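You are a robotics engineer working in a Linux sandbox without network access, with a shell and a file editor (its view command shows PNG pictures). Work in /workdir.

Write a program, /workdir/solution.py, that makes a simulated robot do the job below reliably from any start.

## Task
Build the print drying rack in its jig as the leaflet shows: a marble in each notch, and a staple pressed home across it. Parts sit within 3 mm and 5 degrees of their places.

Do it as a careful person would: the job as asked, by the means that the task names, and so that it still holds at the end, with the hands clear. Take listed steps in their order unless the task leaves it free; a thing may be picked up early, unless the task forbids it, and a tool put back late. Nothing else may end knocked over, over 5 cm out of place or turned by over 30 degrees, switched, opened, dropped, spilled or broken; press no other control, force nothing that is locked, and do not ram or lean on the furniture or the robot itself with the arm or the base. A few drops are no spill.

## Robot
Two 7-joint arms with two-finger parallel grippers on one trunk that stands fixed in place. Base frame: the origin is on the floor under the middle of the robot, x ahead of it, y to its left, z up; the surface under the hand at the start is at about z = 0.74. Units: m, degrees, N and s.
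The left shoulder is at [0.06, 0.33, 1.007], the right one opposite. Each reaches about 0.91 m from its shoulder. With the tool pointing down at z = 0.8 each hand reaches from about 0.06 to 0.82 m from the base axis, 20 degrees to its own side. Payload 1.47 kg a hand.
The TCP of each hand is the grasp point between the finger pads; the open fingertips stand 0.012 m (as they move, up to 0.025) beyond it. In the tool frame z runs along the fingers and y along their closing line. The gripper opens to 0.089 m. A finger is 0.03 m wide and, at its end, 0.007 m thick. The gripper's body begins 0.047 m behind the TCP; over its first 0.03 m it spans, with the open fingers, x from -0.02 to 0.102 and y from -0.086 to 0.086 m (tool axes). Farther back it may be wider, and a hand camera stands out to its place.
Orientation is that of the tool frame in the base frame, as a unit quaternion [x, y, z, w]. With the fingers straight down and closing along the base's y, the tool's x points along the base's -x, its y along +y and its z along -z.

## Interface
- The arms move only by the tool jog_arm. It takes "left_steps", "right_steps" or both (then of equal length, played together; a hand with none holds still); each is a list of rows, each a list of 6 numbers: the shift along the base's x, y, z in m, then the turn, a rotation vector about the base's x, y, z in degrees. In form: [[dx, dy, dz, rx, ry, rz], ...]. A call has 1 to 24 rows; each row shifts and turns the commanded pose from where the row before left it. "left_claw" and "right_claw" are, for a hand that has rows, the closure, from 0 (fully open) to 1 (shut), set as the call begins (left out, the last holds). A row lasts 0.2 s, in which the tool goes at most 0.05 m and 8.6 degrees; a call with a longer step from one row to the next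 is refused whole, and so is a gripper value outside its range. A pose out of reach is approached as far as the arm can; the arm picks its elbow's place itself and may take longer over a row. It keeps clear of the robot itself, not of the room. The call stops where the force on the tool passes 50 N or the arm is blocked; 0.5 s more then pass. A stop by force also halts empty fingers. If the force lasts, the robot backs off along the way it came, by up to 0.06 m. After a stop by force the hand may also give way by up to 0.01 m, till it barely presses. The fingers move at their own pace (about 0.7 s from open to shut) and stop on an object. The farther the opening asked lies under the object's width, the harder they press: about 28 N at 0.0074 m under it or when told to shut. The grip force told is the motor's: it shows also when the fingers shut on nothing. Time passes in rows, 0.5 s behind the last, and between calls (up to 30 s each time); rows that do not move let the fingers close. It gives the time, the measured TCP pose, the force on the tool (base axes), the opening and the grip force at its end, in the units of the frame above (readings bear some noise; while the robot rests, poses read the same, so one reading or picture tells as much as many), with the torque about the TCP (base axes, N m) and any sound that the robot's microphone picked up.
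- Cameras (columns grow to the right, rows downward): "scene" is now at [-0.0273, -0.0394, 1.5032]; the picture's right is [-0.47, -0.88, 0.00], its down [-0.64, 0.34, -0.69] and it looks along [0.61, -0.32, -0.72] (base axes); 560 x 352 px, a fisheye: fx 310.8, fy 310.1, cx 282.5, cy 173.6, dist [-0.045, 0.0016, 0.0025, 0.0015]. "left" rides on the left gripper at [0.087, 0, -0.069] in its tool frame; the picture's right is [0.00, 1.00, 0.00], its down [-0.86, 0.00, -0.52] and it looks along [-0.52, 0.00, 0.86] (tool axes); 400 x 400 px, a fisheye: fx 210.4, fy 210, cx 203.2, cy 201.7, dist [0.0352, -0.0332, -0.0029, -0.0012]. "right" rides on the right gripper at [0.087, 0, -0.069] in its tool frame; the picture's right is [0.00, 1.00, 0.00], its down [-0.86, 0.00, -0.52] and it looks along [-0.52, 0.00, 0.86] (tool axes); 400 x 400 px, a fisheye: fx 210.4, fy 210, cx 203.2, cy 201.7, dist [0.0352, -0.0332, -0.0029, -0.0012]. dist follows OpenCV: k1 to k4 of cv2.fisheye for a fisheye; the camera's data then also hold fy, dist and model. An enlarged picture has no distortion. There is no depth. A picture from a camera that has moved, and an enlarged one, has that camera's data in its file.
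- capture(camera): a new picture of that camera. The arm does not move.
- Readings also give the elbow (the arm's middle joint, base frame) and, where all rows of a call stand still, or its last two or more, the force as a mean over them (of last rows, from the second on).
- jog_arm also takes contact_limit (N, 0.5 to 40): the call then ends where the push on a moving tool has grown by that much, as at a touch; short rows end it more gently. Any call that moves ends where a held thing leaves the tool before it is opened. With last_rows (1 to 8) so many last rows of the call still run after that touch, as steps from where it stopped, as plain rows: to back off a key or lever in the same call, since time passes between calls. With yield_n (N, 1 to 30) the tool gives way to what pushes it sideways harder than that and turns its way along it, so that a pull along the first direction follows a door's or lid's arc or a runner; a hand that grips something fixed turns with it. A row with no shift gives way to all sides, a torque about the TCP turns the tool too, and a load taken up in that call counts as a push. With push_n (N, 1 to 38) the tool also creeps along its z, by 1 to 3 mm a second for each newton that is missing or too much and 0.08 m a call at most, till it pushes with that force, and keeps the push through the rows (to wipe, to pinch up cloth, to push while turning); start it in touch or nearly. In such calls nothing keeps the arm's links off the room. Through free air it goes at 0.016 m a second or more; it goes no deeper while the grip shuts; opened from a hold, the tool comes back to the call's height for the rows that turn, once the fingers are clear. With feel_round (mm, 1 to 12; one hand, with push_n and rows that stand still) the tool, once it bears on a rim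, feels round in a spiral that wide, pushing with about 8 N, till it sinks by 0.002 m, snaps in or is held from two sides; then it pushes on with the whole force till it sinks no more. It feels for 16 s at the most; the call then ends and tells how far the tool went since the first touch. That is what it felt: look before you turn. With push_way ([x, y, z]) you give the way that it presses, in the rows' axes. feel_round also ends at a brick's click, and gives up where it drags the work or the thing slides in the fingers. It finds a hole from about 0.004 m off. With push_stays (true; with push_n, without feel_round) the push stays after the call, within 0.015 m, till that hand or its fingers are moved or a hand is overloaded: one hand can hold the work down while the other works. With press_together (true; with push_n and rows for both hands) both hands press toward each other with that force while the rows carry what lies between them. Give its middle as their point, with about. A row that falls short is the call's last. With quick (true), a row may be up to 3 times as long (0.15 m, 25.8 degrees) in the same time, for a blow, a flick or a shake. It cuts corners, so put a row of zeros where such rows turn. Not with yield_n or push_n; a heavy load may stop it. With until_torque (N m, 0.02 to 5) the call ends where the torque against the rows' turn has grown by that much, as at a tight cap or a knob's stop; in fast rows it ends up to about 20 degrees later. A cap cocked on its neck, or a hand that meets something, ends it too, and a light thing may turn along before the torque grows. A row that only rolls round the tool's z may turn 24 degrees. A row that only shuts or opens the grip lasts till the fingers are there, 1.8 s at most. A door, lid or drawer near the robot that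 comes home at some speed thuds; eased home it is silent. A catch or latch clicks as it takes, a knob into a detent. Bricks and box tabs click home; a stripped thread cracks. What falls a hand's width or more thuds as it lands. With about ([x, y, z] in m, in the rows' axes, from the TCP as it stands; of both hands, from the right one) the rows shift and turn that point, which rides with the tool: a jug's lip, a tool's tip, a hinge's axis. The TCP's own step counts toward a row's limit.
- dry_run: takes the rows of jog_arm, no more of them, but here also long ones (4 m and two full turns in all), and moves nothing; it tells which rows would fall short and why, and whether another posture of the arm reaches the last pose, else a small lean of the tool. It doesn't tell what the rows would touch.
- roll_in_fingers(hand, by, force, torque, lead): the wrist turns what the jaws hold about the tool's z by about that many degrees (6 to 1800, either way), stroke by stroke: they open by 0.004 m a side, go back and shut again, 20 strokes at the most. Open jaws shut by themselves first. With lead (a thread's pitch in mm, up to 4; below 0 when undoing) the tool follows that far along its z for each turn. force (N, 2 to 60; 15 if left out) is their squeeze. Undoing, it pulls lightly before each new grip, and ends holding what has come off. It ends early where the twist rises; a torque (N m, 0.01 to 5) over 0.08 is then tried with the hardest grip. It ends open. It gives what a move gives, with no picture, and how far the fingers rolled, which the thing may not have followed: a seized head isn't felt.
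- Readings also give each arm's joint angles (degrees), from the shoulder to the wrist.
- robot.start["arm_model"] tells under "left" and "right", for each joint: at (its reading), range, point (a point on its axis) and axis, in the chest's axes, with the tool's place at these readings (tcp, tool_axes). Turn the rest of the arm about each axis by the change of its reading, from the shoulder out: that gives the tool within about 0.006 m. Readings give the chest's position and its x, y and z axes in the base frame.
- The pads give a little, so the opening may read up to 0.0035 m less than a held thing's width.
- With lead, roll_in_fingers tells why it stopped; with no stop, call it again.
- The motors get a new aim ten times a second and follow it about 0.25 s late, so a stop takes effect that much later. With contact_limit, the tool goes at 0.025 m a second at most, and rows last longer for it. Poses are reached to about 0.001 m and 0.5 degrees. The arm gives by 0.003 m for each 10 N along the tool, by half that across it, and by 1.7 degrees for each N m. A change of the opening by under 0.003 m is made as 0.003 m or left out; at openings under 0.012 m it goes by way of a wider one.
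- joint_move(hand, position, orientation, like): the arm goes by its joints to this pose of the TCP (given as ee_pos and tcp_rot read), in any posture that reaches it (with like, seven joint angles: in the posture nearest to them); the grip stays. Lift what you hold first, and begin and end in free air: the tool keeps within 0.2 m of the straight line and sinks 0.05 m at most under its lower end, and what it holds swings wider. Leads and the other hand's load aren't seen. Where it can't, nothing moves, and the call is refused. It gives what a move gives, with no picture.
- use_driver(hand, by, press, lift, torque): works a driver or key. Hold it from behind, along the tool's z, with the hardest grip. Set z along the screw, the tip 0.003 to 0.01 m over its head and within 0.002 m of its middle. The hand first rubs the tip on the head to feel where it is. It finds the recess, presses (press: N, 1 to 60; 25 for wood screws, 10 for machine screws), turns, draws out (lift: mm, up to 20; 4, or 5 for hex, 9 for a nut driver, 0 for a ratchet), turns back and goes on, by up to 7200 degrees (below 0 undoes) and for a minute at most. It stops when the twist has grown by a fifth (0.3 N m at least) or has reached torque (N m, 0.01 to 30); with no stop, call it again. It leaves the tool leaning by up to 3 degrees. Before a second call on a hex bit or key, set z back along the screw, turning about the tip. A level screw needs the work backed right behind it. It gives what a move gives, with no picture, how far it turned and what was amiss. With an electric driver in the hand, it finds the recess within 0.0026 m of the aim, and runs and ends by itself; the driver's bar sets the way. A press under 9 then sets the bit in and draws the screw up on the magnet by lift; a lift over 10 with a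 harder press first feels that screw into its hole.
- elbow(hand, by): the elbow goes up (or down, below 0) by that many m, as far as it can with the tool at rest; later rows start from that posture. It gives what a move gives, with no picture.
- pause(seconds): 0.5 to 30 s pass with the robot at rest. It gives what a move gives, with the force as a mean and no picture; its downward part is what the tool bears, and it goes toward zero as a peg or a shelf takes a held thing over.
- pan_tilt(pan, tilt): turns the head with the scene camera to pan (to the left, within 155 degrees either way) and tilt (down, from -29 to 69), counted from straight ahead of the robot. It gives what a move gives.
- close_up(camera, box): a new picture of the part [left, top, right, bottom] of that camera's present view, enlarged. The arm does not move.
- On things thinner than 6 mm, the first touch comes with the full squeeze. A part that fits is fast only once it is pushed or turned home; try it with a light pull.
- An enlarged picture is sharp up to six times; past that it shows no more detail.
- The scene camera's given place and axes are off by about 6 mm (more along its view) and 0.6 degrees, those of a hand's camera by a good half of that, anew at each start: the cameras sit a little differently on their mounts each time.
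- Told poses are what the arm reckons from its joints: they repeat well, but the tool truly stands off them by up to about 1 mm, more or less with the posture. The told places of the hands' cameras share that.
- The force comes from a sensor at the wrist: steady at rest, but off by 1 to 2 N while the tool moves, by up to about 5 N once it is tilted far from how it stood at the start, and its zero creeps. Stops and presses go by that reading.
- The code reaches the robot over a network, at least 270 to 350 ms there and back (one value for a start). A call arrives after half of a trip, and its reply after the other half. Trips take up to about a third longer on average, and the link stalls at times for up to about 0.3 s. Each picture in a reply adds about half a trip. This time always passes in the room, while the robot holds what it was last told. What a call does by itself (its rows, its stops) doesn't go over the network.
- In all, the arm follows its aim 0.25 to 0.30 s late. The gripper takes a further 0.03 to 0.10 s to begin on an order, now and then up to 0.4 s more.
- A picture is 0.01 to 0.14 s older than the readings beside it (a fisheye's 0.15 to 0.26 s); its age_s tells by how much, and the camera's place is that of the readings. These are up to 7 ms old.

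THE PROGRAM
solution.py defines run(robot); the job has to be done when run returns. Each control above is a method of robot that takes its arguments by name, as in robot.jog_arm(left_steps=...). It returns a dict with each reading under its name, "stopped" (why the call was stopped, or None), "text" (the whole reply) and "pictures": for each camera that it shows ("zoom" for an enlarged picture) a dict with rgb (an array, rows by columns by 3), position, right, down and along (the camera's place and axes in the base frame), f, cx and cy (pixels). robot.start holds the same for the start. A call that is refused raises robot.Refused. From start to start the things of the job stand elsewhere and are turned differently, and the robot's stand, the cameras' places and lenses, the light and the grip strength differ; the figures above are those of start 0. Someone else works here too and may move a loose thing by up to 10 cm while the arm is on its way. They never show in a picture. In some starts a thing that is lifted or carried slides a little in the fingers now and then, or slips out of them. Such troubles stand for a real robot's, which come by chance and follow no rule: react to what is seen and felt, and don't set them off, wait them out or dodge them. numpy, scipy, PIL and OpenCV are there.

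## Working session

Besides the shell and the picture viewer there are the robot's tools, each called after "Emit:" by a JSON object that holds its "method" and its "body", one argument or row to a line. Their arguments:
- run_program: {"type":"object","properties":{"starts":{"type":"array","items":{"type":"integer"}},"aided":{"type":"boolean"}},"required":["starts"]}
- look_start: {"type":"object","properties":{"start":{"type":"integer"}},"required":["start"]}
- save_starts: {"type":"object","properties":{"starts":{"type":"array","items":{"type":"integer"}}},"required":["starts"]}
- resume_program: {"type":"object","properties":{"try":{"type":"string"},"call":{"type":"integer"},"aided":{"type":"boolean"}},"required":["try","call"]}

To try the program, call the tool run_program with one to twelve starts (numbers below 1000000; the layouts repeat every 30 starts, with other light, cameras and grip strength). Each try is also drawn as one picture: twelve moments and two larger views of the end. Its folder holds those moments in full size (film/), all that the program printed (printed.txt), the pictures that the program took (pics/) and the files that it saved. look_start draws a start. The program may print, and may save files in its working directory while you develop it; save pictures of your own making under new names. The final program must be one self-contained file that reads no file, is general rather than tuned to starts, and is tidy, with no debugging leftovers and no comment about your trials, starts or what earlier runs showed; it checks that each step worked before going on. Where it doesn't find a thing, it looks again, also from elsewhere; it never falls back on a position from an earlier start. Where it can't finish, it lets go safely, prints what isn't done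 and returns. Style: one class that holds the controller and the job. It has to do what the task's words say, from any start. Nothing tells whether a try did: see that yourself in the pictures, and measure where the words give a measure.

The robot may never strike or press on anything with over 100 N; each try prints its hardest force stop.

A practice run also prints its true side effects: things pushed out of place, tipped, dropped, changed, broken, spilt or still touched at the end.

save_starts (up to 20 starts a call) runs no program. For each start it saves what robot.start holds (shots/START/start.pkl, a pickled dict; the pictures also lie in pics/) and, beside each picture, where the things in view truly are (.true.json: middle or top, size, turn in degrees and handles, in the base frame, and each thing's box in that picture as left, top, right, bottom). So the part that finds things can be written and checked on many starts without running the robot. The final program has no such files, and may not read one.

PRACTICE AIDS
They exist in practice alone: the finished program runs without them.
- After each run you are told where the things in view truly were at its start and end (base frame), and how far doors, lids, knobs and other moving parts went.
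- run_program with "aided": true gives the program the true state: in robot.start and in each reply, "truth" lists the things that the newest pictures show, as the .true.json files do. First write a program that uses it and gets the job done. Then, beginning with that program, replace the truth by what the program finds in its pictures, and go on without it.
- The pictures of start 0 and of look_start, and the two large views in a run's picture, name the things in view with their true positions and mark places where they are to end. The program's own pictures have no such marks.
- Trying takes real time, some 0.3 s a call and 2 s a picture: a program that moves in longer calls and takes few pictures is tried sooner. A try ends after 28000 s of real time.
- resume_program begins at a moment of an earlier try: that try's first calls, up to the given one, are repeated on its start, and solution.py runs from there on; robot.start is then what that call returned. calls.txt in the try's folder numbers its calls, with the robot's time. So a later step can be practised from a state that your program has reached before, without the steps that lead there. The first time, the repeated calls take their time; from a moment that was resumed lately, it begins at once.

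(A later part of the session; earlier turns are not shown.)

View /workdir/dev/c.png

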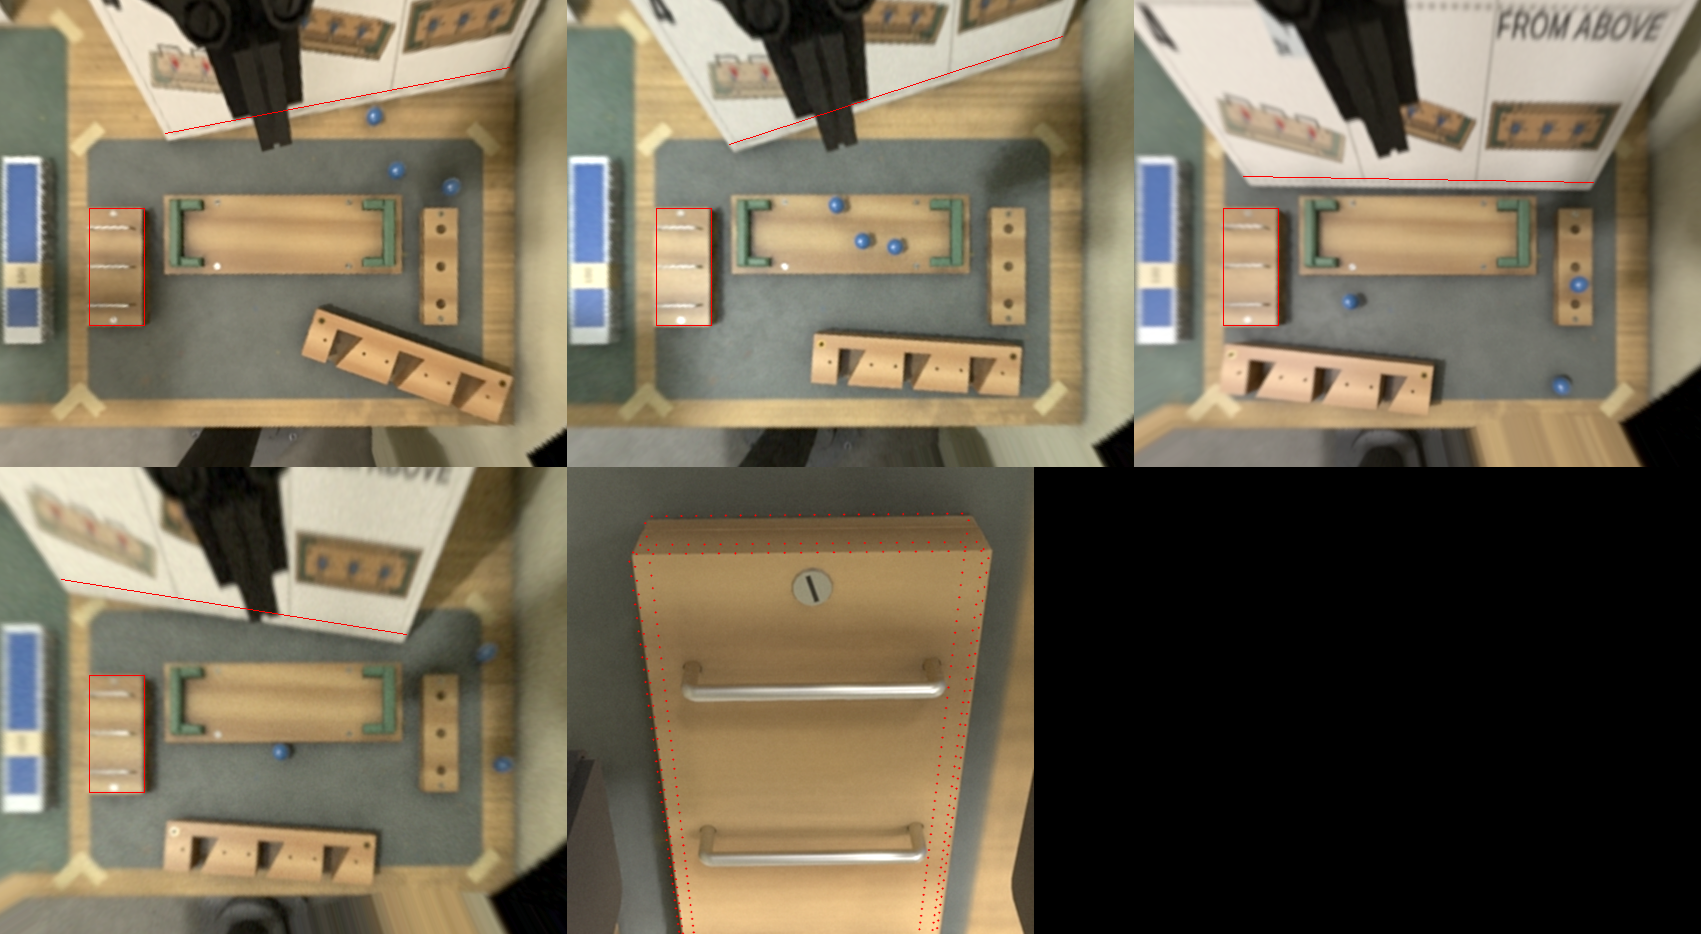

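```bash
cd /workdir && cat dev/p/1_geometry.py
```

```text
"""Build the print drying rack: the rail into its jig, three marbles, three staples.

Lengths are in millimetres and angles in degrees; poses are 4 x 4 matrices. The frames of
the jig and of the rail have x along the rail, y away from the notches' mouths and z up.
The jig's origin lies on the table, the rail's in the middle of its top.
"""
from functools import lru_cache
from itertools import product

import cv2
import numpy as np
from numpy.linalg import inv, norm
from scipy.optimize import least_squares
from scipy.spatial.transform import Rotation

# The station, in the jig's frame. A box is its lowest and its highest corner.
TABLE = 740.0
PLATE_TOP = 9.0
PLATE = ((-145, -48, 0), (145, 48, PLATE_TOP))
FENCES = (((96.5, 28.5, 0), (120.5, 40.5, 21)), ((96.5, -40.5, 0), (120.5, -28.5, 21)),
          ((120.5, -40.5, 0), (134.5, 40.5, 21)))
SCREWS = np.array([(x, y, PLATE_TOP) for x in (-80, 80) for y in (-39.3, 39.3)])
WALL = ((293, -900, -900), (900, 900, 900))
STAPLE_BLOCK = ((-33, -70, 0), (33, 70, 18))
DIMPLE_BLOCK = ((-20, -70, 0), (20, 70, 14))
BLOCK_PLACES = (-45, 0, 45)
LEAFLET = ((-212, -2, -30), (212, 60, 305))
LEAFLET_LEAN = 28

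# The parts.
RAIL_WIDTH, RAIL_HEIGHT = 56.0, 26.0
RAIL = ((-120, -28, -RAIL_HEIGHT), (120, 28, 0))
NOTCHES = (76, 0, -76)
NOTCH_OUTLINE = np.array([(-15, -28), (-2.3, -28), (16.8, 14), (-15, 14)])
HOLE_LINE = -3.0
LEG_SPAN = 48.0
MARBLE_RADIUS = 10.0
MARBLE_PLACE = np.array([-3.0, -2.0, -12.0])
STAPLE_WIDTH, LEG_LENGTH = 51.0, 19.5
STAPLE_TOP = 27.0

# The arm.
TRAVEL_HEIGHT = TABLE + 95
ELBOW_SWIVEL = 22
NEUTRAL_JOINTS = (-90, -30, 80, 120, 30, 60, 0)
JOINT_MARGIN = 6
HOVER = 60.0


def require(condition, trouble):
    if not condition:
        raise RuntimeError(trouble)


# ---------------------------------------------------------------- geometry

def shift(x=0.0, y=0.0, z=0.0):
    pose = np.eye(4)
    pose[:3, 3] = x, y, z
    return pose


def turn(x=0.0, y=0.0, z=0.0):
    """The pose that turns by a rotation vector."""
    pose = np.eye(4)
    pose[:3, :3] = cv2.Rodrigues(np.radians([x, y, z]))[0]
    return pose


def apply(pose, points):
    return np.asarray(points, float) @ pose[:3, :3].T + pose[:3, 3]


def origin(pose):
    return pose[:3, 3].copy()


def moved_to(pose, point):
    return shift(*(point - origin(pose))) @ pose


def raised_to(pose, height):
    return shift(z=max(0.0, height - pose[2, 3])) @ pose


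def rotation_between(first, second):
    """The rotation vector, in base axes, that turns the first pose into the second."""
    return Rotation.from_matrix(second[:3, :3] @ first[:3, :3].T).as_rotvec(degrees=True)


def unit(vector):
    return vector / norm(vector, axis=-1, keepdims=True)


def pointing_down(heading, lean=0.0):
    """The tool with its camera toward heading, and its fingers swung that way by lean."""
    return turn(z=heading) @ turn(x=180) @ turn(y=lean)


def distance(points, solids):
    """Each point's distance from the nearest solid: a pose, a box and a rounding radius."""
    nearest = np.full(np.shape(points)[:-1], np.inf)
    for pose, (low, high), rounding in solids:
        local = apply(inv(pose), points)
        beyond = np.maximum(low - local, local - high)
        gap = norm(np.maximum(beyond, 0), axis=-1) + np.minimum(beyond.max(axis=-1), 0)
        nearest = np.minimum(nearest, gap - rounding)
    return nearest


def box_points(box, step):
    """Points spread over the faces of a box."""
    low, high = np.array(box, float)
    axes = [np.linspace(a, b, int(np.ceil((b - a) / step)) + 1) for a, b in zip(low, high)]
    points = np.array(list(product(*axes)))
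    return points[((points == low) | (points == high)).any(axis=1)]


# ---------------------------------------------------------------- hand and arm

def fingertip(width):
    """How far the fingertips stand beyond the TCP; they swing on links 55 mm long."""
    return np.sqrt(55.0 ** 2 - (width / 2 - 8.9) ** 2) - 30.0


@lru_cache(maxsize=None)
def hand_points(width):
    """The outside of the gripper at an opening, in the tool frame."""
    pad, tip = width / 2, fingertip(width)
    half = np.vstack([box_points(box, step) for box, step in (
        (((-15, pad, tip - 12), (15, pad + 7, tip)), 4),
        (((-15, pad, tip - 40), (15, pad + 7, tip - 17)), 8),
        (((-9, pad + 7, tip - 40), (9, pad + 15, tip - 11)), 8),
        (((-15, pad, tip - 55), (15, pad + 22, tip - 38)), 15),
        (((-15, pad, tip - 75), (15, pad + 38, tip - 52)), 20),
        (((-20, 0, -80), (20, 58 + 0.7 * pad, -47)), 25),
        (((-40, 0, -160), (40, 52, -80)), 40),
        (((-60, 0, -125), (-40, 20, -83)), 25),
        (((62, 0, -110), (108, 24, -47)), 25),
        (((-50, 0, -200), (50, 50, -150)), 50))])
    return np.vstack([half, half * (1, -1, 1)])


def arm_model(start):
    told = start['arm_model']['right']
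    tool = shift(*(1000 * np.array(told['tcp'])))
    tool[:3, :3] = np.transpose(told['tool_axes'])
    chest = shift(*(1000 * np.array(start['chest position'])))
    chest[:3, :3] = np.transpose(start['chest axes'])
    return {'chest': chest, 'tool': tool, 'point': 1000 * np.array(told['point']),
            'axis': unit(np.array(told['axis'])), 'at': np.array(told['at']),
            'range': np.array(told['range'])}


def forward_kinematics(model, joints):
    """The tool's pose, and a point on each joint's axis with that axis."""
    chain, points, axes = model['chest'], [], []
    for point, axis, angle in zip(model['point'], model['axis'], joints - model['at']):
        points.append(apply(chain, point))
        axes.append(chain[:3, :3] @ axis)
        link = turn(*(axis * angle))
        link[:3, 3] = point - link[:3, :3] @ point
        chain = chain @ link
    return chain @ model['tool'], points, axes


def arm_gaps(points, axes, solids):
    """How far the housings of the elbow and the wrist stay from the solids."""
    centres = [points[3] - 80 * axes[3], points[4] - 55 * axes[5], points[4],
               points[6] - 95 * axes[6]]
    return distance(centres, solids) - (60, 50, 50, 48)


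def elbow_swivel(points):
    """How far the elbow leans to the left of the line from the shoulder to the wrist."""
    reach = unit(points[4] - points[0])
    left = unit(np.array([-reach[1], reach[0], 0]))
    elbow = points[3] - points[0]
    return np.degrees(np.arctan2(elbow @ left, elbow @ np.cross(reach, left)))


def inverse_kinematics(model, pose, solids):
    """Joint angles for a pose that keep the arm off the solids, or None."""
    def misfit(joints, limited):
        tool, points, axes = forward_kinematics(model, joints)
        return np.r_[3 * (origin(tool) - origin(pose)), 400 * (tool - pose)[:3, :3].ravel(),
                     2 * (joints - np.clip(joints, low, high))[:limited],
                     0.05 * (elbow_swivel(points) - ELBOW_SWIVEL),
                     0.2 * np.minimum(arm_gaps(points, axes, solids) - 25, 0)]

    low, high = model['range'].T + [[JOINT_MARGIN], [-JOINT_MARGIN]]
    joints = np.array(NEUTRAL_JOINTS, float)
    joints[6] = -rotation_between(forward_kinematics(model, joints)[0], pose)[2]
    joints = least_squares(misfit, joints, args=(6,), method='lm', ftol=1e-3, max_nfev=300).x
    joints[6] = (joints[6] + 180) % 360 - 180
    fit = least_squares(misfit, joints, args=(7,), method='lm', ftol=1e-3, max_nfev=300)
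    _, points, axes = forward_kinematics(model, fit.x)
    reached = np.abs(fit.fun[:19]).max() < 2 and -5 < elbow_swivel(points) < 55
    return fit.x if reached and arm_gaps(points, axes, solids).min() > 8 else None
```

```bash
cd /workdir && cat dev/p/2_vision.py dev/p/2b_outlines.py
```

```text
# ---------------------------------------------------------------- pictures

def told_pose(picture):
    """The camera's pose as the robot tells it."""
    pose = shift(*(1000 * np.array(picture['position'])))
    axes = np.column_stack([picture['right'], picture['down'], picture['along']])
    pose[:3, :3] = Rotation.from_matrix(axes).as_matrix()
    return pose


def through_lens(view, points):
    """The pixels of points that are given in the camera's frame."""
    x, y, z = np.moveaxis(points, -1, 0)
    scale = 1 / np.maximum(z, 1)
    if 'dist' in view:
        off_axis = np.hypot(x, y) + 1e-6
        angle = np.arctan2(off_axis, z)
        scale = angle * np.polyval(np.float32([*view['dist'][::-1], 1]), angle ** 2) / off_axis
    return np.stack([x * scale * view['f'] + view['cx'],
                     y * scale * view.get('fy', view['f']) + view['cy']], axis=-1)


def project(view, points):
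    return through_lens(view, apply(inv(view['pose']), points))


def in_picture(view, points):
    pixels = project(view, points)
    return ((pixels >= 0) & (pixels <= np.array(view['rgb'].shape[1::-1]) - 1)).all(axis=-1)


def seen_on(view, points, plane):
    """Where the camera's rays through the points meet the xy plane of a pose."""
    eye, normal = origin(view['pose']), plane[:3, 2]
    rays = np.asarray(points) - eye
    return eye + rays * np.expand_dims((origin(plane) - eye) @ normal / (rays @ normal), -1)


def blurred(image, pixels):
    return cv2.GaussianBlur(image.astype(np.float32), (0, 0), pixels)


def flatten(view, plane, reach, step):
    """The picture drawn onto the xy plane of a pose, out to reach on either side."""
    columns, rows = (np.arange(-n, n + 1) * step for n in np.round(np.divide(reach, step)))
    x, y = np.meshgrid(columns, rows)
    pixels = project(view, apply(plane, np.dstack([x, y, 0 * x]))).astype(np.float32)
    middle = pixels[len(rows) // 2:, len(columns) // 2:]
    blur = max(0.6, 0.4 * norm(middle[1, 1] - middle[0, 0]))
    smooth = blurred(view['rgb'], blur)
    return cv2.remap(smooth, pixels, None, cv2.INTER_CUBIC, borderMode=cv2.BORDER_REPLICATE)


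def log_colours(image):
    return np.log(np.maximum(image, 0).astype(np.float32) + 8)


def looks(image):
    """Warmth, greenness and brightness: channels in which a cast is only an offset."""
    red, green, blue = cv2.split(log_colours(image))
    return cv2.merge([red - blue, 2 * (green - 0.65 * red - 0.35 * blue), 0.6 * green])


def sketch(reach, patches):
    """A drawing of a thing on the mat from above; a patch is a colour and an outline."""
    fine = 4
    half = np.round(np.divide(reach, MAP_STEP)).astype(int)
    image = np.full((*(2 * half[::-1] + 1) * fine, 3), MAT_COLOUR, np.uint8)
    for colour, outline in patches:
        pixels = (np.array(outline) / MAP_STEP + half + 0.5) * fine - 0.5
        cv2.fillPoly(image, [pixels.round().astype(np.int32)], colour)
    return looks(cv2.resize(image, None, fx=1 / fine, fy=1 / fine, interpolation=cv2.INTER_AREA))


def footprint(box):
    (left, near, _), (right, far, _) = box
    return np.array([(left, near), (right, near), (right, far), (left, far)])


def disc(x, y, radius):
    angles = np.radians(np.arange(0, 360, 15))
    return np.column_stack([x + radius * np.cos(angles), y + radius * np.sin(angles)])


def find_sketch(view, drawing, plane, reach, yaws=(0,)):
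    """The pose within reach on a plane where the picture is most like a drawing, and how like."""
    size = norm(reach) + norm(drawing.shape[:2]) * MAP_STEP / 2
    image = looks(flatten(view, plane, (size, size), MAP_STEP))
    centre, best = (len(image) // 2,) * 2, (plane, -1.0)
    for yaw in yaws:
        turned = cv2.warpAffine(image, cv2.getRotationMatrix2D(centre, float(yaw), 1),
                                image.shape[:2], borderMode=cv2.BORDER_REPLICATE)
        likeness = cv2.matchTemplate(turned, drawing, cv2.TM_CCOEFF_NORMED)
        rows, columns = np.nonzero(likeness > max(best[1], 0.2))
        places = np.column_stack([columns - likeness.shape[1] // 2, rows - len(likeness) // 2, 0 * rows])
        places = apply(turn(z=yaw), places * MAP_STEP)
        scores = likeness[rows, columns] * (np.abs(places[:, :2]) <= reach).all(axis=1)
        if scores.max(initial=-1) > best[1]:
            best = plane @ shift(*places[scores.argmax()]) @ turn(z=yaw), scores.max()
    return best


def spots(image, plane, step, least):
    """The points of a plane where a flattened image has peaks above least, the highest first."""
    size = int(20 / step) | 1
    rows, columns = np.nonzero((image == cv2.dilate(image, np.ones((size, size)))) & (image > least))
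    points = np.column_stack([columns - image.shape[1] // 2, rows - len(image) // 2, 0 * rows])
    return apply(plane, step * points[np.argsort(-image[rows, columns])])


def blue_spots(view, plane, reach):
    """Where on a plane the picture shows something blue of a marble's size."""
    red, green, blue = cv2.split(log_colours(flatten(view, plane, reach, 1.0)))
    blueness = np.clip(np.minimum(blue - red, 2.5 * (blue - green)), 0, 0.8)
    return spots(blurred(blueness, 5) - blurred(blueness, 14), plane, 1.0, 0.12)


MAP_STEP = 2.0
MAT_COLOUR, WOOD, SHADED_WOOD = (70, 76, 73), (170, 130, 80), (55, 40, 25)
GREEN, PAPER, STEEL = (55, 88, 60), (210, 210, 200), (150, 145, 130)
JIG_SKETCH = sketch((157, 60), [(WOOD, footprint(PLATE))]
                    + [(GREEN, side * footprint(fence)) for fence in FENCES for side in (-1, 1)])
RAIL_SKETCH = sketch((130, 38), [(WOOD, footprint(RAIL))]
                     + [(SHADED_WOOD, NOTCH_OUTLINE + (notch, 0)) for notch in NOTCHES])
DIMPLE_SKETCH = sketch((34, 84), [(WOOD, footprint(DIMPLE_BLOCK))]
                       + [(SHADED_WOOD, disc(0, y, 5)) for y in BLOCK_PLACES])
STAPLE_SKETCH = sketch((45, 84), [(WOOD, footprint(STAPLE_BLOCK))])
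LEAFLET_SKETCH = sketch((240, 30), [(PAPER, footprint(((-210, 0, 0), (210, 40, 0))))])


# ---------------------------------------------------------------- outlines

def edges(corners, radius=0.0, step=4.0):
    """A line through corners as an outline: rows of a point, a direction and a rounding radius."""
    rows = []
    for start, end in zip(np.array(corners[:-1], float), corners[1:]):
        count = int(np.ceil(norm(end - start) / step))
        rows += [np.r_[start + (end - start) * (i + 0.5) / count, unit(end - start), radius]
                 for i in range(count)]
    return np.array(rows)


def ring(centre, radius, count, rounding=0.0):
    angles = np.linspace(0, 2 * np.pi, count, endpoint=False)
    outward = np.column_stack([np.cos(angles), np.sin(angles), np.zeros(count)])
    return np.column_stack([centre + radius * outward, np.cross(outward, (0, 0, 1)),
                            np.full(count, rounding)])


def edge_field(view):
    """Each pixel's edge, as a vector at twice its angle whose length tells how sharp it is."""
    image = view['rgb'].astype(np.float32)
    detail = blurred(image, 0.8) - 0.8 * blurred(image, 2.5)
    along = cv2.Sobel(detail, -1, 0, 1) - 1j * cv2.Sobel(detail, -1, 1, 0)
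    energy = (np.abs(along) ** 2).sum(axis=2)
    field = (along ** 2).sum(axis=2) / (blurred(energy, 3) + 3 * np.median(energy) + 0.01)
    field /= (np.abs(field) + 1e-3) ** 0.4
    return np.dstack([field.real, field.imag]).astype(np.float32)


def outline_pixels(view, outline, poses):
    """Where an outline lies in a picture at each of the poses, and which way it runs there."""
    local = (inv(view['pose']) @ poses)[:, :3].astype(np.float32)
    outline = outline.astype(np.float32)
    axes = local[:, :, :3].transpose(0, 2, 1)
    points, ways = outline[:, :3] @ axes + local[:, None, :, 3], outline[:, 3:6] @ axes
    if outline[:, 6].any():
        points += outline[:, 6:] * unit(np.cross(ways, points))
    pixels = through_lens(view, points)
    return pixels, through_lens(view, points + ways) - pixels


def agreement(view, field, outline, poses):
    """How well each row of an outline lies on an edge of the picture, at each of the poses."""
    pixels, ways = outline_pixels(view, outline, poses)
    seen = cv2.remap(field, pixels, None, cv2.INTER_LINEAR).view(np.complex64)[..., 0]
    ways = ways.view(np.complex64)[..., 0] + 1e-6
    return (seen * ways.conj() / ways).real


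def fit_outline(views, outline, guess, slack, crowd=60):
    """The pose near a guess at which an outline agrees best with the pictures, and how well.

    slack bounds the shifts along and the turns about the guess's axes. The search is a
    differential evolution on edges that are blurred at first and sharp at the end.
    """
    def poses(changes):
        moves = np.tile(np.eye(4), (len(changes), 1, 1))
        moves[:, :3, 3] = changes[:, :3]
        moves[:, :3, :3] = Rotation.from_euler('xyz', changes[:, 3:], degrees=True).as_matrix()
        return guess @ moves

    def merit(changes):
        placed = poses(changes)
        return np.mean([agreement(view, field, outline, placed).mean(axis=1)
                        for view, field in zip(views, fields)], axis=0)

    random, slack = np.random.default_rng(0), np.array(slack, float)
    sharp = [edge_field(view) for view in views]
    scales = [view['f'] / norm(origin(view['pose']) - origin(guess)) for view in views]
    lever = np.r_[1, 1, 1, np.radians([norm(np.cross(outline[:, :3], axis), axis=1).mean() + 1
                                       for axis in np.eye(3)])]
    widest = (slack * lever).max() / 6
    changes = slack * random.triangular(-1, 0, 1, (15 * crowd, 6))
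    for blur in np.geomspace(min(widest, 3), 0.3 / max(scales), 4):
        fields = [blurred(field, blur * scale) for field, scale in zip(sharp, scales)]
        jitter = np.repeat(changes[:crowd], 3, axis=0) + random.normal(0, 1, (3 * crowd, 6)) * blur / lever
        changes = np.clip(np.vstack([changes[crowd:], changes[:crowd:6], jitter]), -slack, slack)
        merits = merit(changes)
        for _ in range(18):
            best = np.argsort(-merits)[:crowd]
            changes, merits = changes[best], merits[best]
            leader, one, other = (changes[random.integers(n, size=crowd)] for n in (crowd // 4, crowd, crowd))
            tries = changes + random.uniform(0.3, 1, (crowd, 1)) * (leader - changes + one - other)
            tries = np.clip(tries, -slack, slack)
            tried = merit(tries)
            changes[tried > merits] = tries[tried > merits]
            merits = np.maximum(merits, tried)
    return poses(changes)[merits.argmax()], merits.max()


def solve_mount(finger_sights, jig_sights, jig):
    """The camera's error on its mount and the jig's pose that make all the sights agree.

    A sight is a picture, points of a thing and their pixels; the fingers' points are
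    given in the base frame, the jig's in its own.
    """
    def poses(values):
        return shift(*values[:3]) @ turn(*values[3:6]), jig @ shift(*values[6:9]) @ turn(z=values[9])

    def misfit(values):
        mount_error, placed = poses(values)
        errors = [values[:9] / (30, 30, 30, 4, 4, 4, 300, 300, 5)]
        for frame, sights in ((np.eye(4), finger_sights), (placed, jig_sights)):
            for picture, points, pixels in sights:
                view = dict(picture, pose=told_pose(picture) @ mount_error)
                off = (project(view, apply(frame, points)) - pixels) / view['f']
                errors.append(200 * off.ravel() / np.sqrt(len(points)))
        return np.concatenate(errors)

    return poses(least_squares(misfit, np.zeros(10)).x)


def rim(corners, height, step=8.0):
    return edges([(x, y, height) for x, y in [*corners, corners[0]]], step=step)


def finger_outline(width):
    """The edges of both fingers that the hand's camera sees, in the tool frame."""
    lines = (([(14.4, 7.4, -21), (14.4, 7.4, -1)], 2), ([(14.4, 7.4, -1), (14.4, 1.7, -1)], 0.8),
             ([(13.2, 1.7, -1.6), (13.2, -0.1, -1.6)], 0.9),
             ([(13.2, -0.1, -1.6), (-14.4, -0.1, -1.6), (-14.4, -0.1, -25)], 2),
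             ([(8.4, 9, -12.6), (8.4, 13.4, -12.6)], 0.9), ([(8.4, 13.4, -12.6), (8.4, 13.4, -27)], 2))
    return np.vstack([edges(np.add(line, (0, width / 2, fingertip(width))) * (1, side, 1), step=step)
                      for line, step in lines for side in (-1, 1)])


def rail_outline():
    near = [(-120, -28), *np.vstack([NOTCH_OUTLINE[[0, 3, 2, 1]] + (x, 0) for x in sorted(NOTCHES)])]
    return np.vstack([rim([*near, (120, -28), (120, 28), (-120, 28)], 0)]
                     + [ring((x, 17, 0), 3.5, 12) for x in (-111, 111)]
                     + [HOLES_OUTLINE + (x, HOLE_LINE, 0, 0, 0, 0, 0) for x in NOTCHES])


def staple_outline():
    """The staple with its origin in the middle of its bar and its legs down."""
    bend = [(22.5 + 1.5 * np.sin(a), 0, 1.5 * np.cos(a) - 1.5) for a in np.linspace(0, np.pi / 2, 7)]
    tip = (24, 0, -LEG_LENGTH)
    lines = (([(0, 0, 0), *bend], 4), ([bend[-1], tip], 1.5))
    half = np.vstack([edges(line, radius, step) for line, step in lines for radius in (-1.5, 1.5)]
                     + [ring(tip, 1.5, 24)])
    return np.vstack([half, half * (-1, 1, 1, -1, 1, 1, 1)])


STAPLE_OUTLINE = staple_outline()
MARBLE_OUTLINE = ring((0, 0, 0), 0, 72, MARBLE_RADIUS)
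HOLES_OUTLINE = np.vstack([ring((x, 0, 0), 1.95, 16) for x in (-24, 24)])
FENCE_RIM = np.array([(100, 40.4, 17), (134.4, 40.4, 17), (134.4, -40.4, 17), (100, -40.4, 17)])
JIG_OUTLINE = np.vstack([rim(footprint(PLATE), PLATE_TOP - 1, 6)] + [ring(at, 3.7, 12) for at in SCREWS]
                        + [edges(FENCE_RIM * (side, 1, 1), step=6) for side in (-1, 1)])
RAIL_OUTLINE = rail_outline()
```

```bash
cd /workdir && cat dev/p/3_control.py dev/rec.py
```

```text
class RackBuilder:
    """Drives the right arm through the steps of the leaflet, checking each of them."""

    def __init__(self, robot):
        self.robot = robot
        self.reading = dict(robot.start)
        self.arm = arm_model(robot.start)
        self.lens = robot.start['pictures']['right']
        self.camera = inv(self.tool) @ told_pose(self.lens)
        self.mount_error = np.eye(4)
        self.jig = self.rail = self.leaflet = self.staple_block = self.dimple_block = None
        self.marbles = []
        self.load = np.empty((0, 3))
        self.snaps = 0

    # ------------------------------------------------------------ readings

    def send(self, control, **arguments):
        reply = getattr(self.robot, control)(**arguments)
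        self.reading.update(reply)
        self.snaps += any(line.startswith('heard') and 'snap' in line
                          for line in reply['text'].splitlines())
        return reply

    @property
    def tool(self):
        pose = shift(*(1000 * np.array(self.reading['right_ee_pos'])))
        pose[:3, :3] = Rotation.from_quat(self.reading['right_tcp_rot']).as_matrix()
        return pose

    @property
    def width(self):
        return 1000 * self.reading['right_width']

    @property
    def force(self):
        return np.array(self.reading['right_wrist_force'])

    def holds(self, width):
        return -4.5 < self.width - width < 2.5

    # ------------------------------------------------------------ room to move

    def fixtures(self):
        """The solids that stay where they are."""
        solids = [(self.jig, PLATE, 0), (self.jig, WALL, 0)]
        solids += [(self.jig @ turn(z=yaw), fence, 0) for fence in FENCES for yaw in (0, 180)]
        others = ((self.staple_block, STAPLE_BLOCK, 0), (self.dimple_block, DIMPLE_BLOCK, 0),
                  (self.leaflet, LEAFLET, 0))
        return solids + [solid for solid in others if solid[0] is not None]

    def obstacles(self):
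        solids = self.fixtures()
        solids += [(self.staple_block @ shift(y=y), ((-24, 0, 0), (24, 0, STAPLE_TOP - 2)), 2)
                   for y in BLOCK_PLACES if self.staple_block is not None]
        solids += [(shift(*marble), np.zeros((2, 3)), MARBLE_RADIUS) for marble in self.marbles]
        return solids + ([] if self.rail is None else [(self.rail, RAIL, 0)])

    def posture(self, pose):
        return inverse_kinematics(self.arm, pose, self.fixtures())

    def way_is_clear(self, goal):
        """Whether the hand, its load and the arm stay clear on the way to these joint angles."""
        start, solids = np.array(self.reading['right_joint angles']), self.obstacles()
        body, gaps = np.vstack([hand_points(round(self.width)), self.load]), []
        for joints in np.linspace(start, goal, 8 + int(np.abs(goal - start).max() / 5)):
            tool, points, axes = forward_kinematics(self.arm, joints)
            placed = apply(tool, body)
            gaps.append(min(distance(placed, solids).min(), placed[:, 2].min() - TABLE - 15,
                            arm_gaps(points, axes, solids).min()))
        return gaps[-1] > 3 and min(gaps) >= min(14, gaps[0] - 2, gaps[-1] - 2)

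    # ------------------------------------------------------------ motion

    def jog(self, rows, **options):
        """Play rows of shifts and turns; tells whether they ran to their end."""
        steps = np.array(rows, float) / (1000, 1000, 1000, 1, 1, 1)
        return not self.send('jog_arm', right_steps=steps.tolist(), **options)['stopped']

    def set_fingers(self, width):
        self.jog(np.zeros((2, 6)), right_claw=float(np.clip(1 - width / 89, 0, 1)))

    def slide(self, goal, speed=60.0, touch=None):
        """Go straight to a pose nearby; with touch, stop at a push of that many newtons."""
        way = np.r_[origin(goal) - origin(self.tool), rotation_between(self.tool, goal)]
        count = int(np.clip(np.ceil(max(norm(way[:3]) / (0.2 * speed), norm(way[3:]) / 4)), 1, 23))
        options = {} if touch is None else {'contact_limit': touch}
        return self.jog([way / count] * count + [np.zeros(6)], **options)

    def rise(self, height, speed=60.0):
        return self.slide(shift(z=height) @ self.tool, speed)

    def swing(self, pose):
        """Go to a pose by the joints, if the way is clear."""
        joints = self.posture(pose)
        if joints is None or not self.way_is_clear(joints):
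            return False
        try:
            reply = self.send('joint_move', hand='right', position=(origin(pose) / 1000).tolist(),
                              orientation=Rotation.from_matrix(pose[:3, :3]).as_quat().tolist(),
                              like=joints.tolist())
        except self.robot.Refused:
            return False
        require(not reply['stopped'], 'the arm was stopped on its way')
        return True

    def travel(self, goal):
        """Go to a pose in free air, if need be by way of the open space in front of the jig."""
        if self.swing(goal):
            return
        height = max(TRAVEL_HEIGHT, min(self.tool[2, 3], goal[2, 3]))
        if self.tool[2, 3] < height - 2:
            require(self.slide(raised_to(self.tool, height)), 'the arm was stopped on its way up')
        hub = apply(self.jig, (-30, -80, height - TABLE))
        route = [moved_to(self.tool, hub), moved_to(goal, hub), raised_to(goal, height), goal]
        while route:
            reached = next((i for i in reversed(range(len(route))) if self.swing(route[i])), None)
            require(reached is not None, 'the arm has no clear way')
            route = route[reached + 1:]

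    def best_pose(self, choices, widths, solids, least=1.0):
        """The cheapest of the (cost, pose) choices that is in reach and leaves the hand room."""
        body = np.vstack([hand_points(width) for width in widths])
        slack = np.where(body[:, 2] < -20, 0.5, 1.0)
        scored = []
        for cost, pose in choices:
            room = (distance(apply(pose, body), solids) * slack).min()
            if room >= least:
                scored.append((cost + 40 / (min(room, 10) + 1), pose))
        for _, pose in sorted(scored, key=lambda choice: choice[0]):
            if all(self.posture(pose @ shift(z=-back)) is not None for back in (0, HOVER)):
                return pose
        return None

    # ------------------------------------------------------------ looking

    def view_of(self, picture):
        return dict(picture, pose=told_pose(picture) @ self.mount_error)

    def look(self):
        """A wide picture from the hand."""
        return self.view_of(self.robot.capture(camera='right')['pictures']['right'])

    def look_at(self, points, margin):
        """An enlarged picture from the hand that shows the points with a margin round them."""
        wide = dict(self.lens, pose=self.tool @ self.camera @ self.mount_error)
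        around = np.reshape(points, (-1, 1, 3)) + margin * np.vstack([np.eye(3), -np.eye(3)])
        pixels = project(wide, around.reshape(-1, 3))
        size = np.array(wide['rgb'].shape[1::-1])
        half = np.clip(np.ptp(pixels, axis=0).max(), size.min() / 6, size.min() * 0.7) / 2
        middle = np.clip((pixels.min(axis=0) + pixels.max(axis=0)) / 2, half, size - half)
        box = np.r_[middle - half, middle + half].round().astype(int).tolist()
        return self.view_of(self.robot.close_up(camera='right', box=box)['pictures']['zoom'])



# ======== practice harness (not part of the program) ========
import pickle, sys, traceback
np.set_printoptions(precision=1, suppress=True, linewidth=200)
class Rec:
    def __init__(s, robot):
        s.r = robot; s.start = dict(robot.start)
        if 'dist' not in s.start.get('pictures', {}).get('right', {}) or 'right_ee_pos' not in s.start:
            s.start.update(robot.jog_arm(right_steps=[[0] * 6])); s.start['pictures'] = robot.capture(camera='right')['pictures']
        pass; s.Refused = robot.Refused; s.log = []; s.calls = []
        s.state = {k: v for k, v in s.start.items() if k not in ('pictures', 'text', 'truth')}
        s.truth = robot.start.get('truth'); s.n = 0; s.b = None
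    def things(s, w):
        T = s.truth or []
        T = T if isinstance(T, list) else T['things']
        return [(np.array(t['centre']) * 1e3, t['yaw'], t['tilt']) for t in T if w in t['name']]
    def __getattr__(s, name):
        f = getattr(s.r, name)
        def call(**k):
            who = '>'.join(x.name for x in traceback.extract_stack() if x.name in dir(RackBuilder) + dir(type(s.b)) and x.name not in ('send', 'jog', 'build', 'persist'))
            try: r = f(**k)
            except s.r.Refused as e:
                print('REFUSED', who, e); raise
            s.n += 1
            s.state.update({k: v for k, v in r.items() if k not in ('pictures', 'text', 'truth')})
            if r.get('truth') is not None: s.truth = r['truth']
            extra = [l for l in r['text'].split('\n') if l.startswith('heard')]
            s.calls.append(dict(n=s.n, name=name, who=who, args=k, state=dict(s.state), truth=r.get('truth')))
            if r.get('pictures'):
                p = r['pictures'].get('zoom') or r['pictures'][k['camera']]
                s.log.append(dict(name=who, n=s.n, cam=k['camera'], pic=p, state=dict(s.state), truth=r.get('truth'),
                                  vars={a: np.copy(getattr(s.b, a)) for a in ('mount_error', 'jig', 'rail', 'leaflet', 'staple_block', 'dimple_block', 'marbles', 'camera')}))
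                print(f'#{s.n} pic{len(s.log) - 1}', who)
            else:
                print(f'#{s.n} t{r["t"]}', who, np.array(r['right_ee_pos']) * 1e3, 'F', np.array(r['right_wrist_force']), 'w', round(r['right_width'] * 1e3, 1), r['right_grip_force'],
                      ('STOP ' + r['stopped'][:110]) if r['stopped'] else '', *extra)
            return r
        return call
def run(robot):
    r = Rec(robot); out = sys.stdout; sys.stdout = open('log.txt', 'w')
    try:
        r.b = globals().get('Aided', RackBuilder)(r); r.b.build()
    except Exception:
        print(traceback.format_exc())
    finally:
        sys.stdout.close(); sys.stdout = out
        pickle.dump(r.log, open('out.pkl', 'wb')); pickle.dump(r.calls, open('calls.pkl', 'wb'))
```

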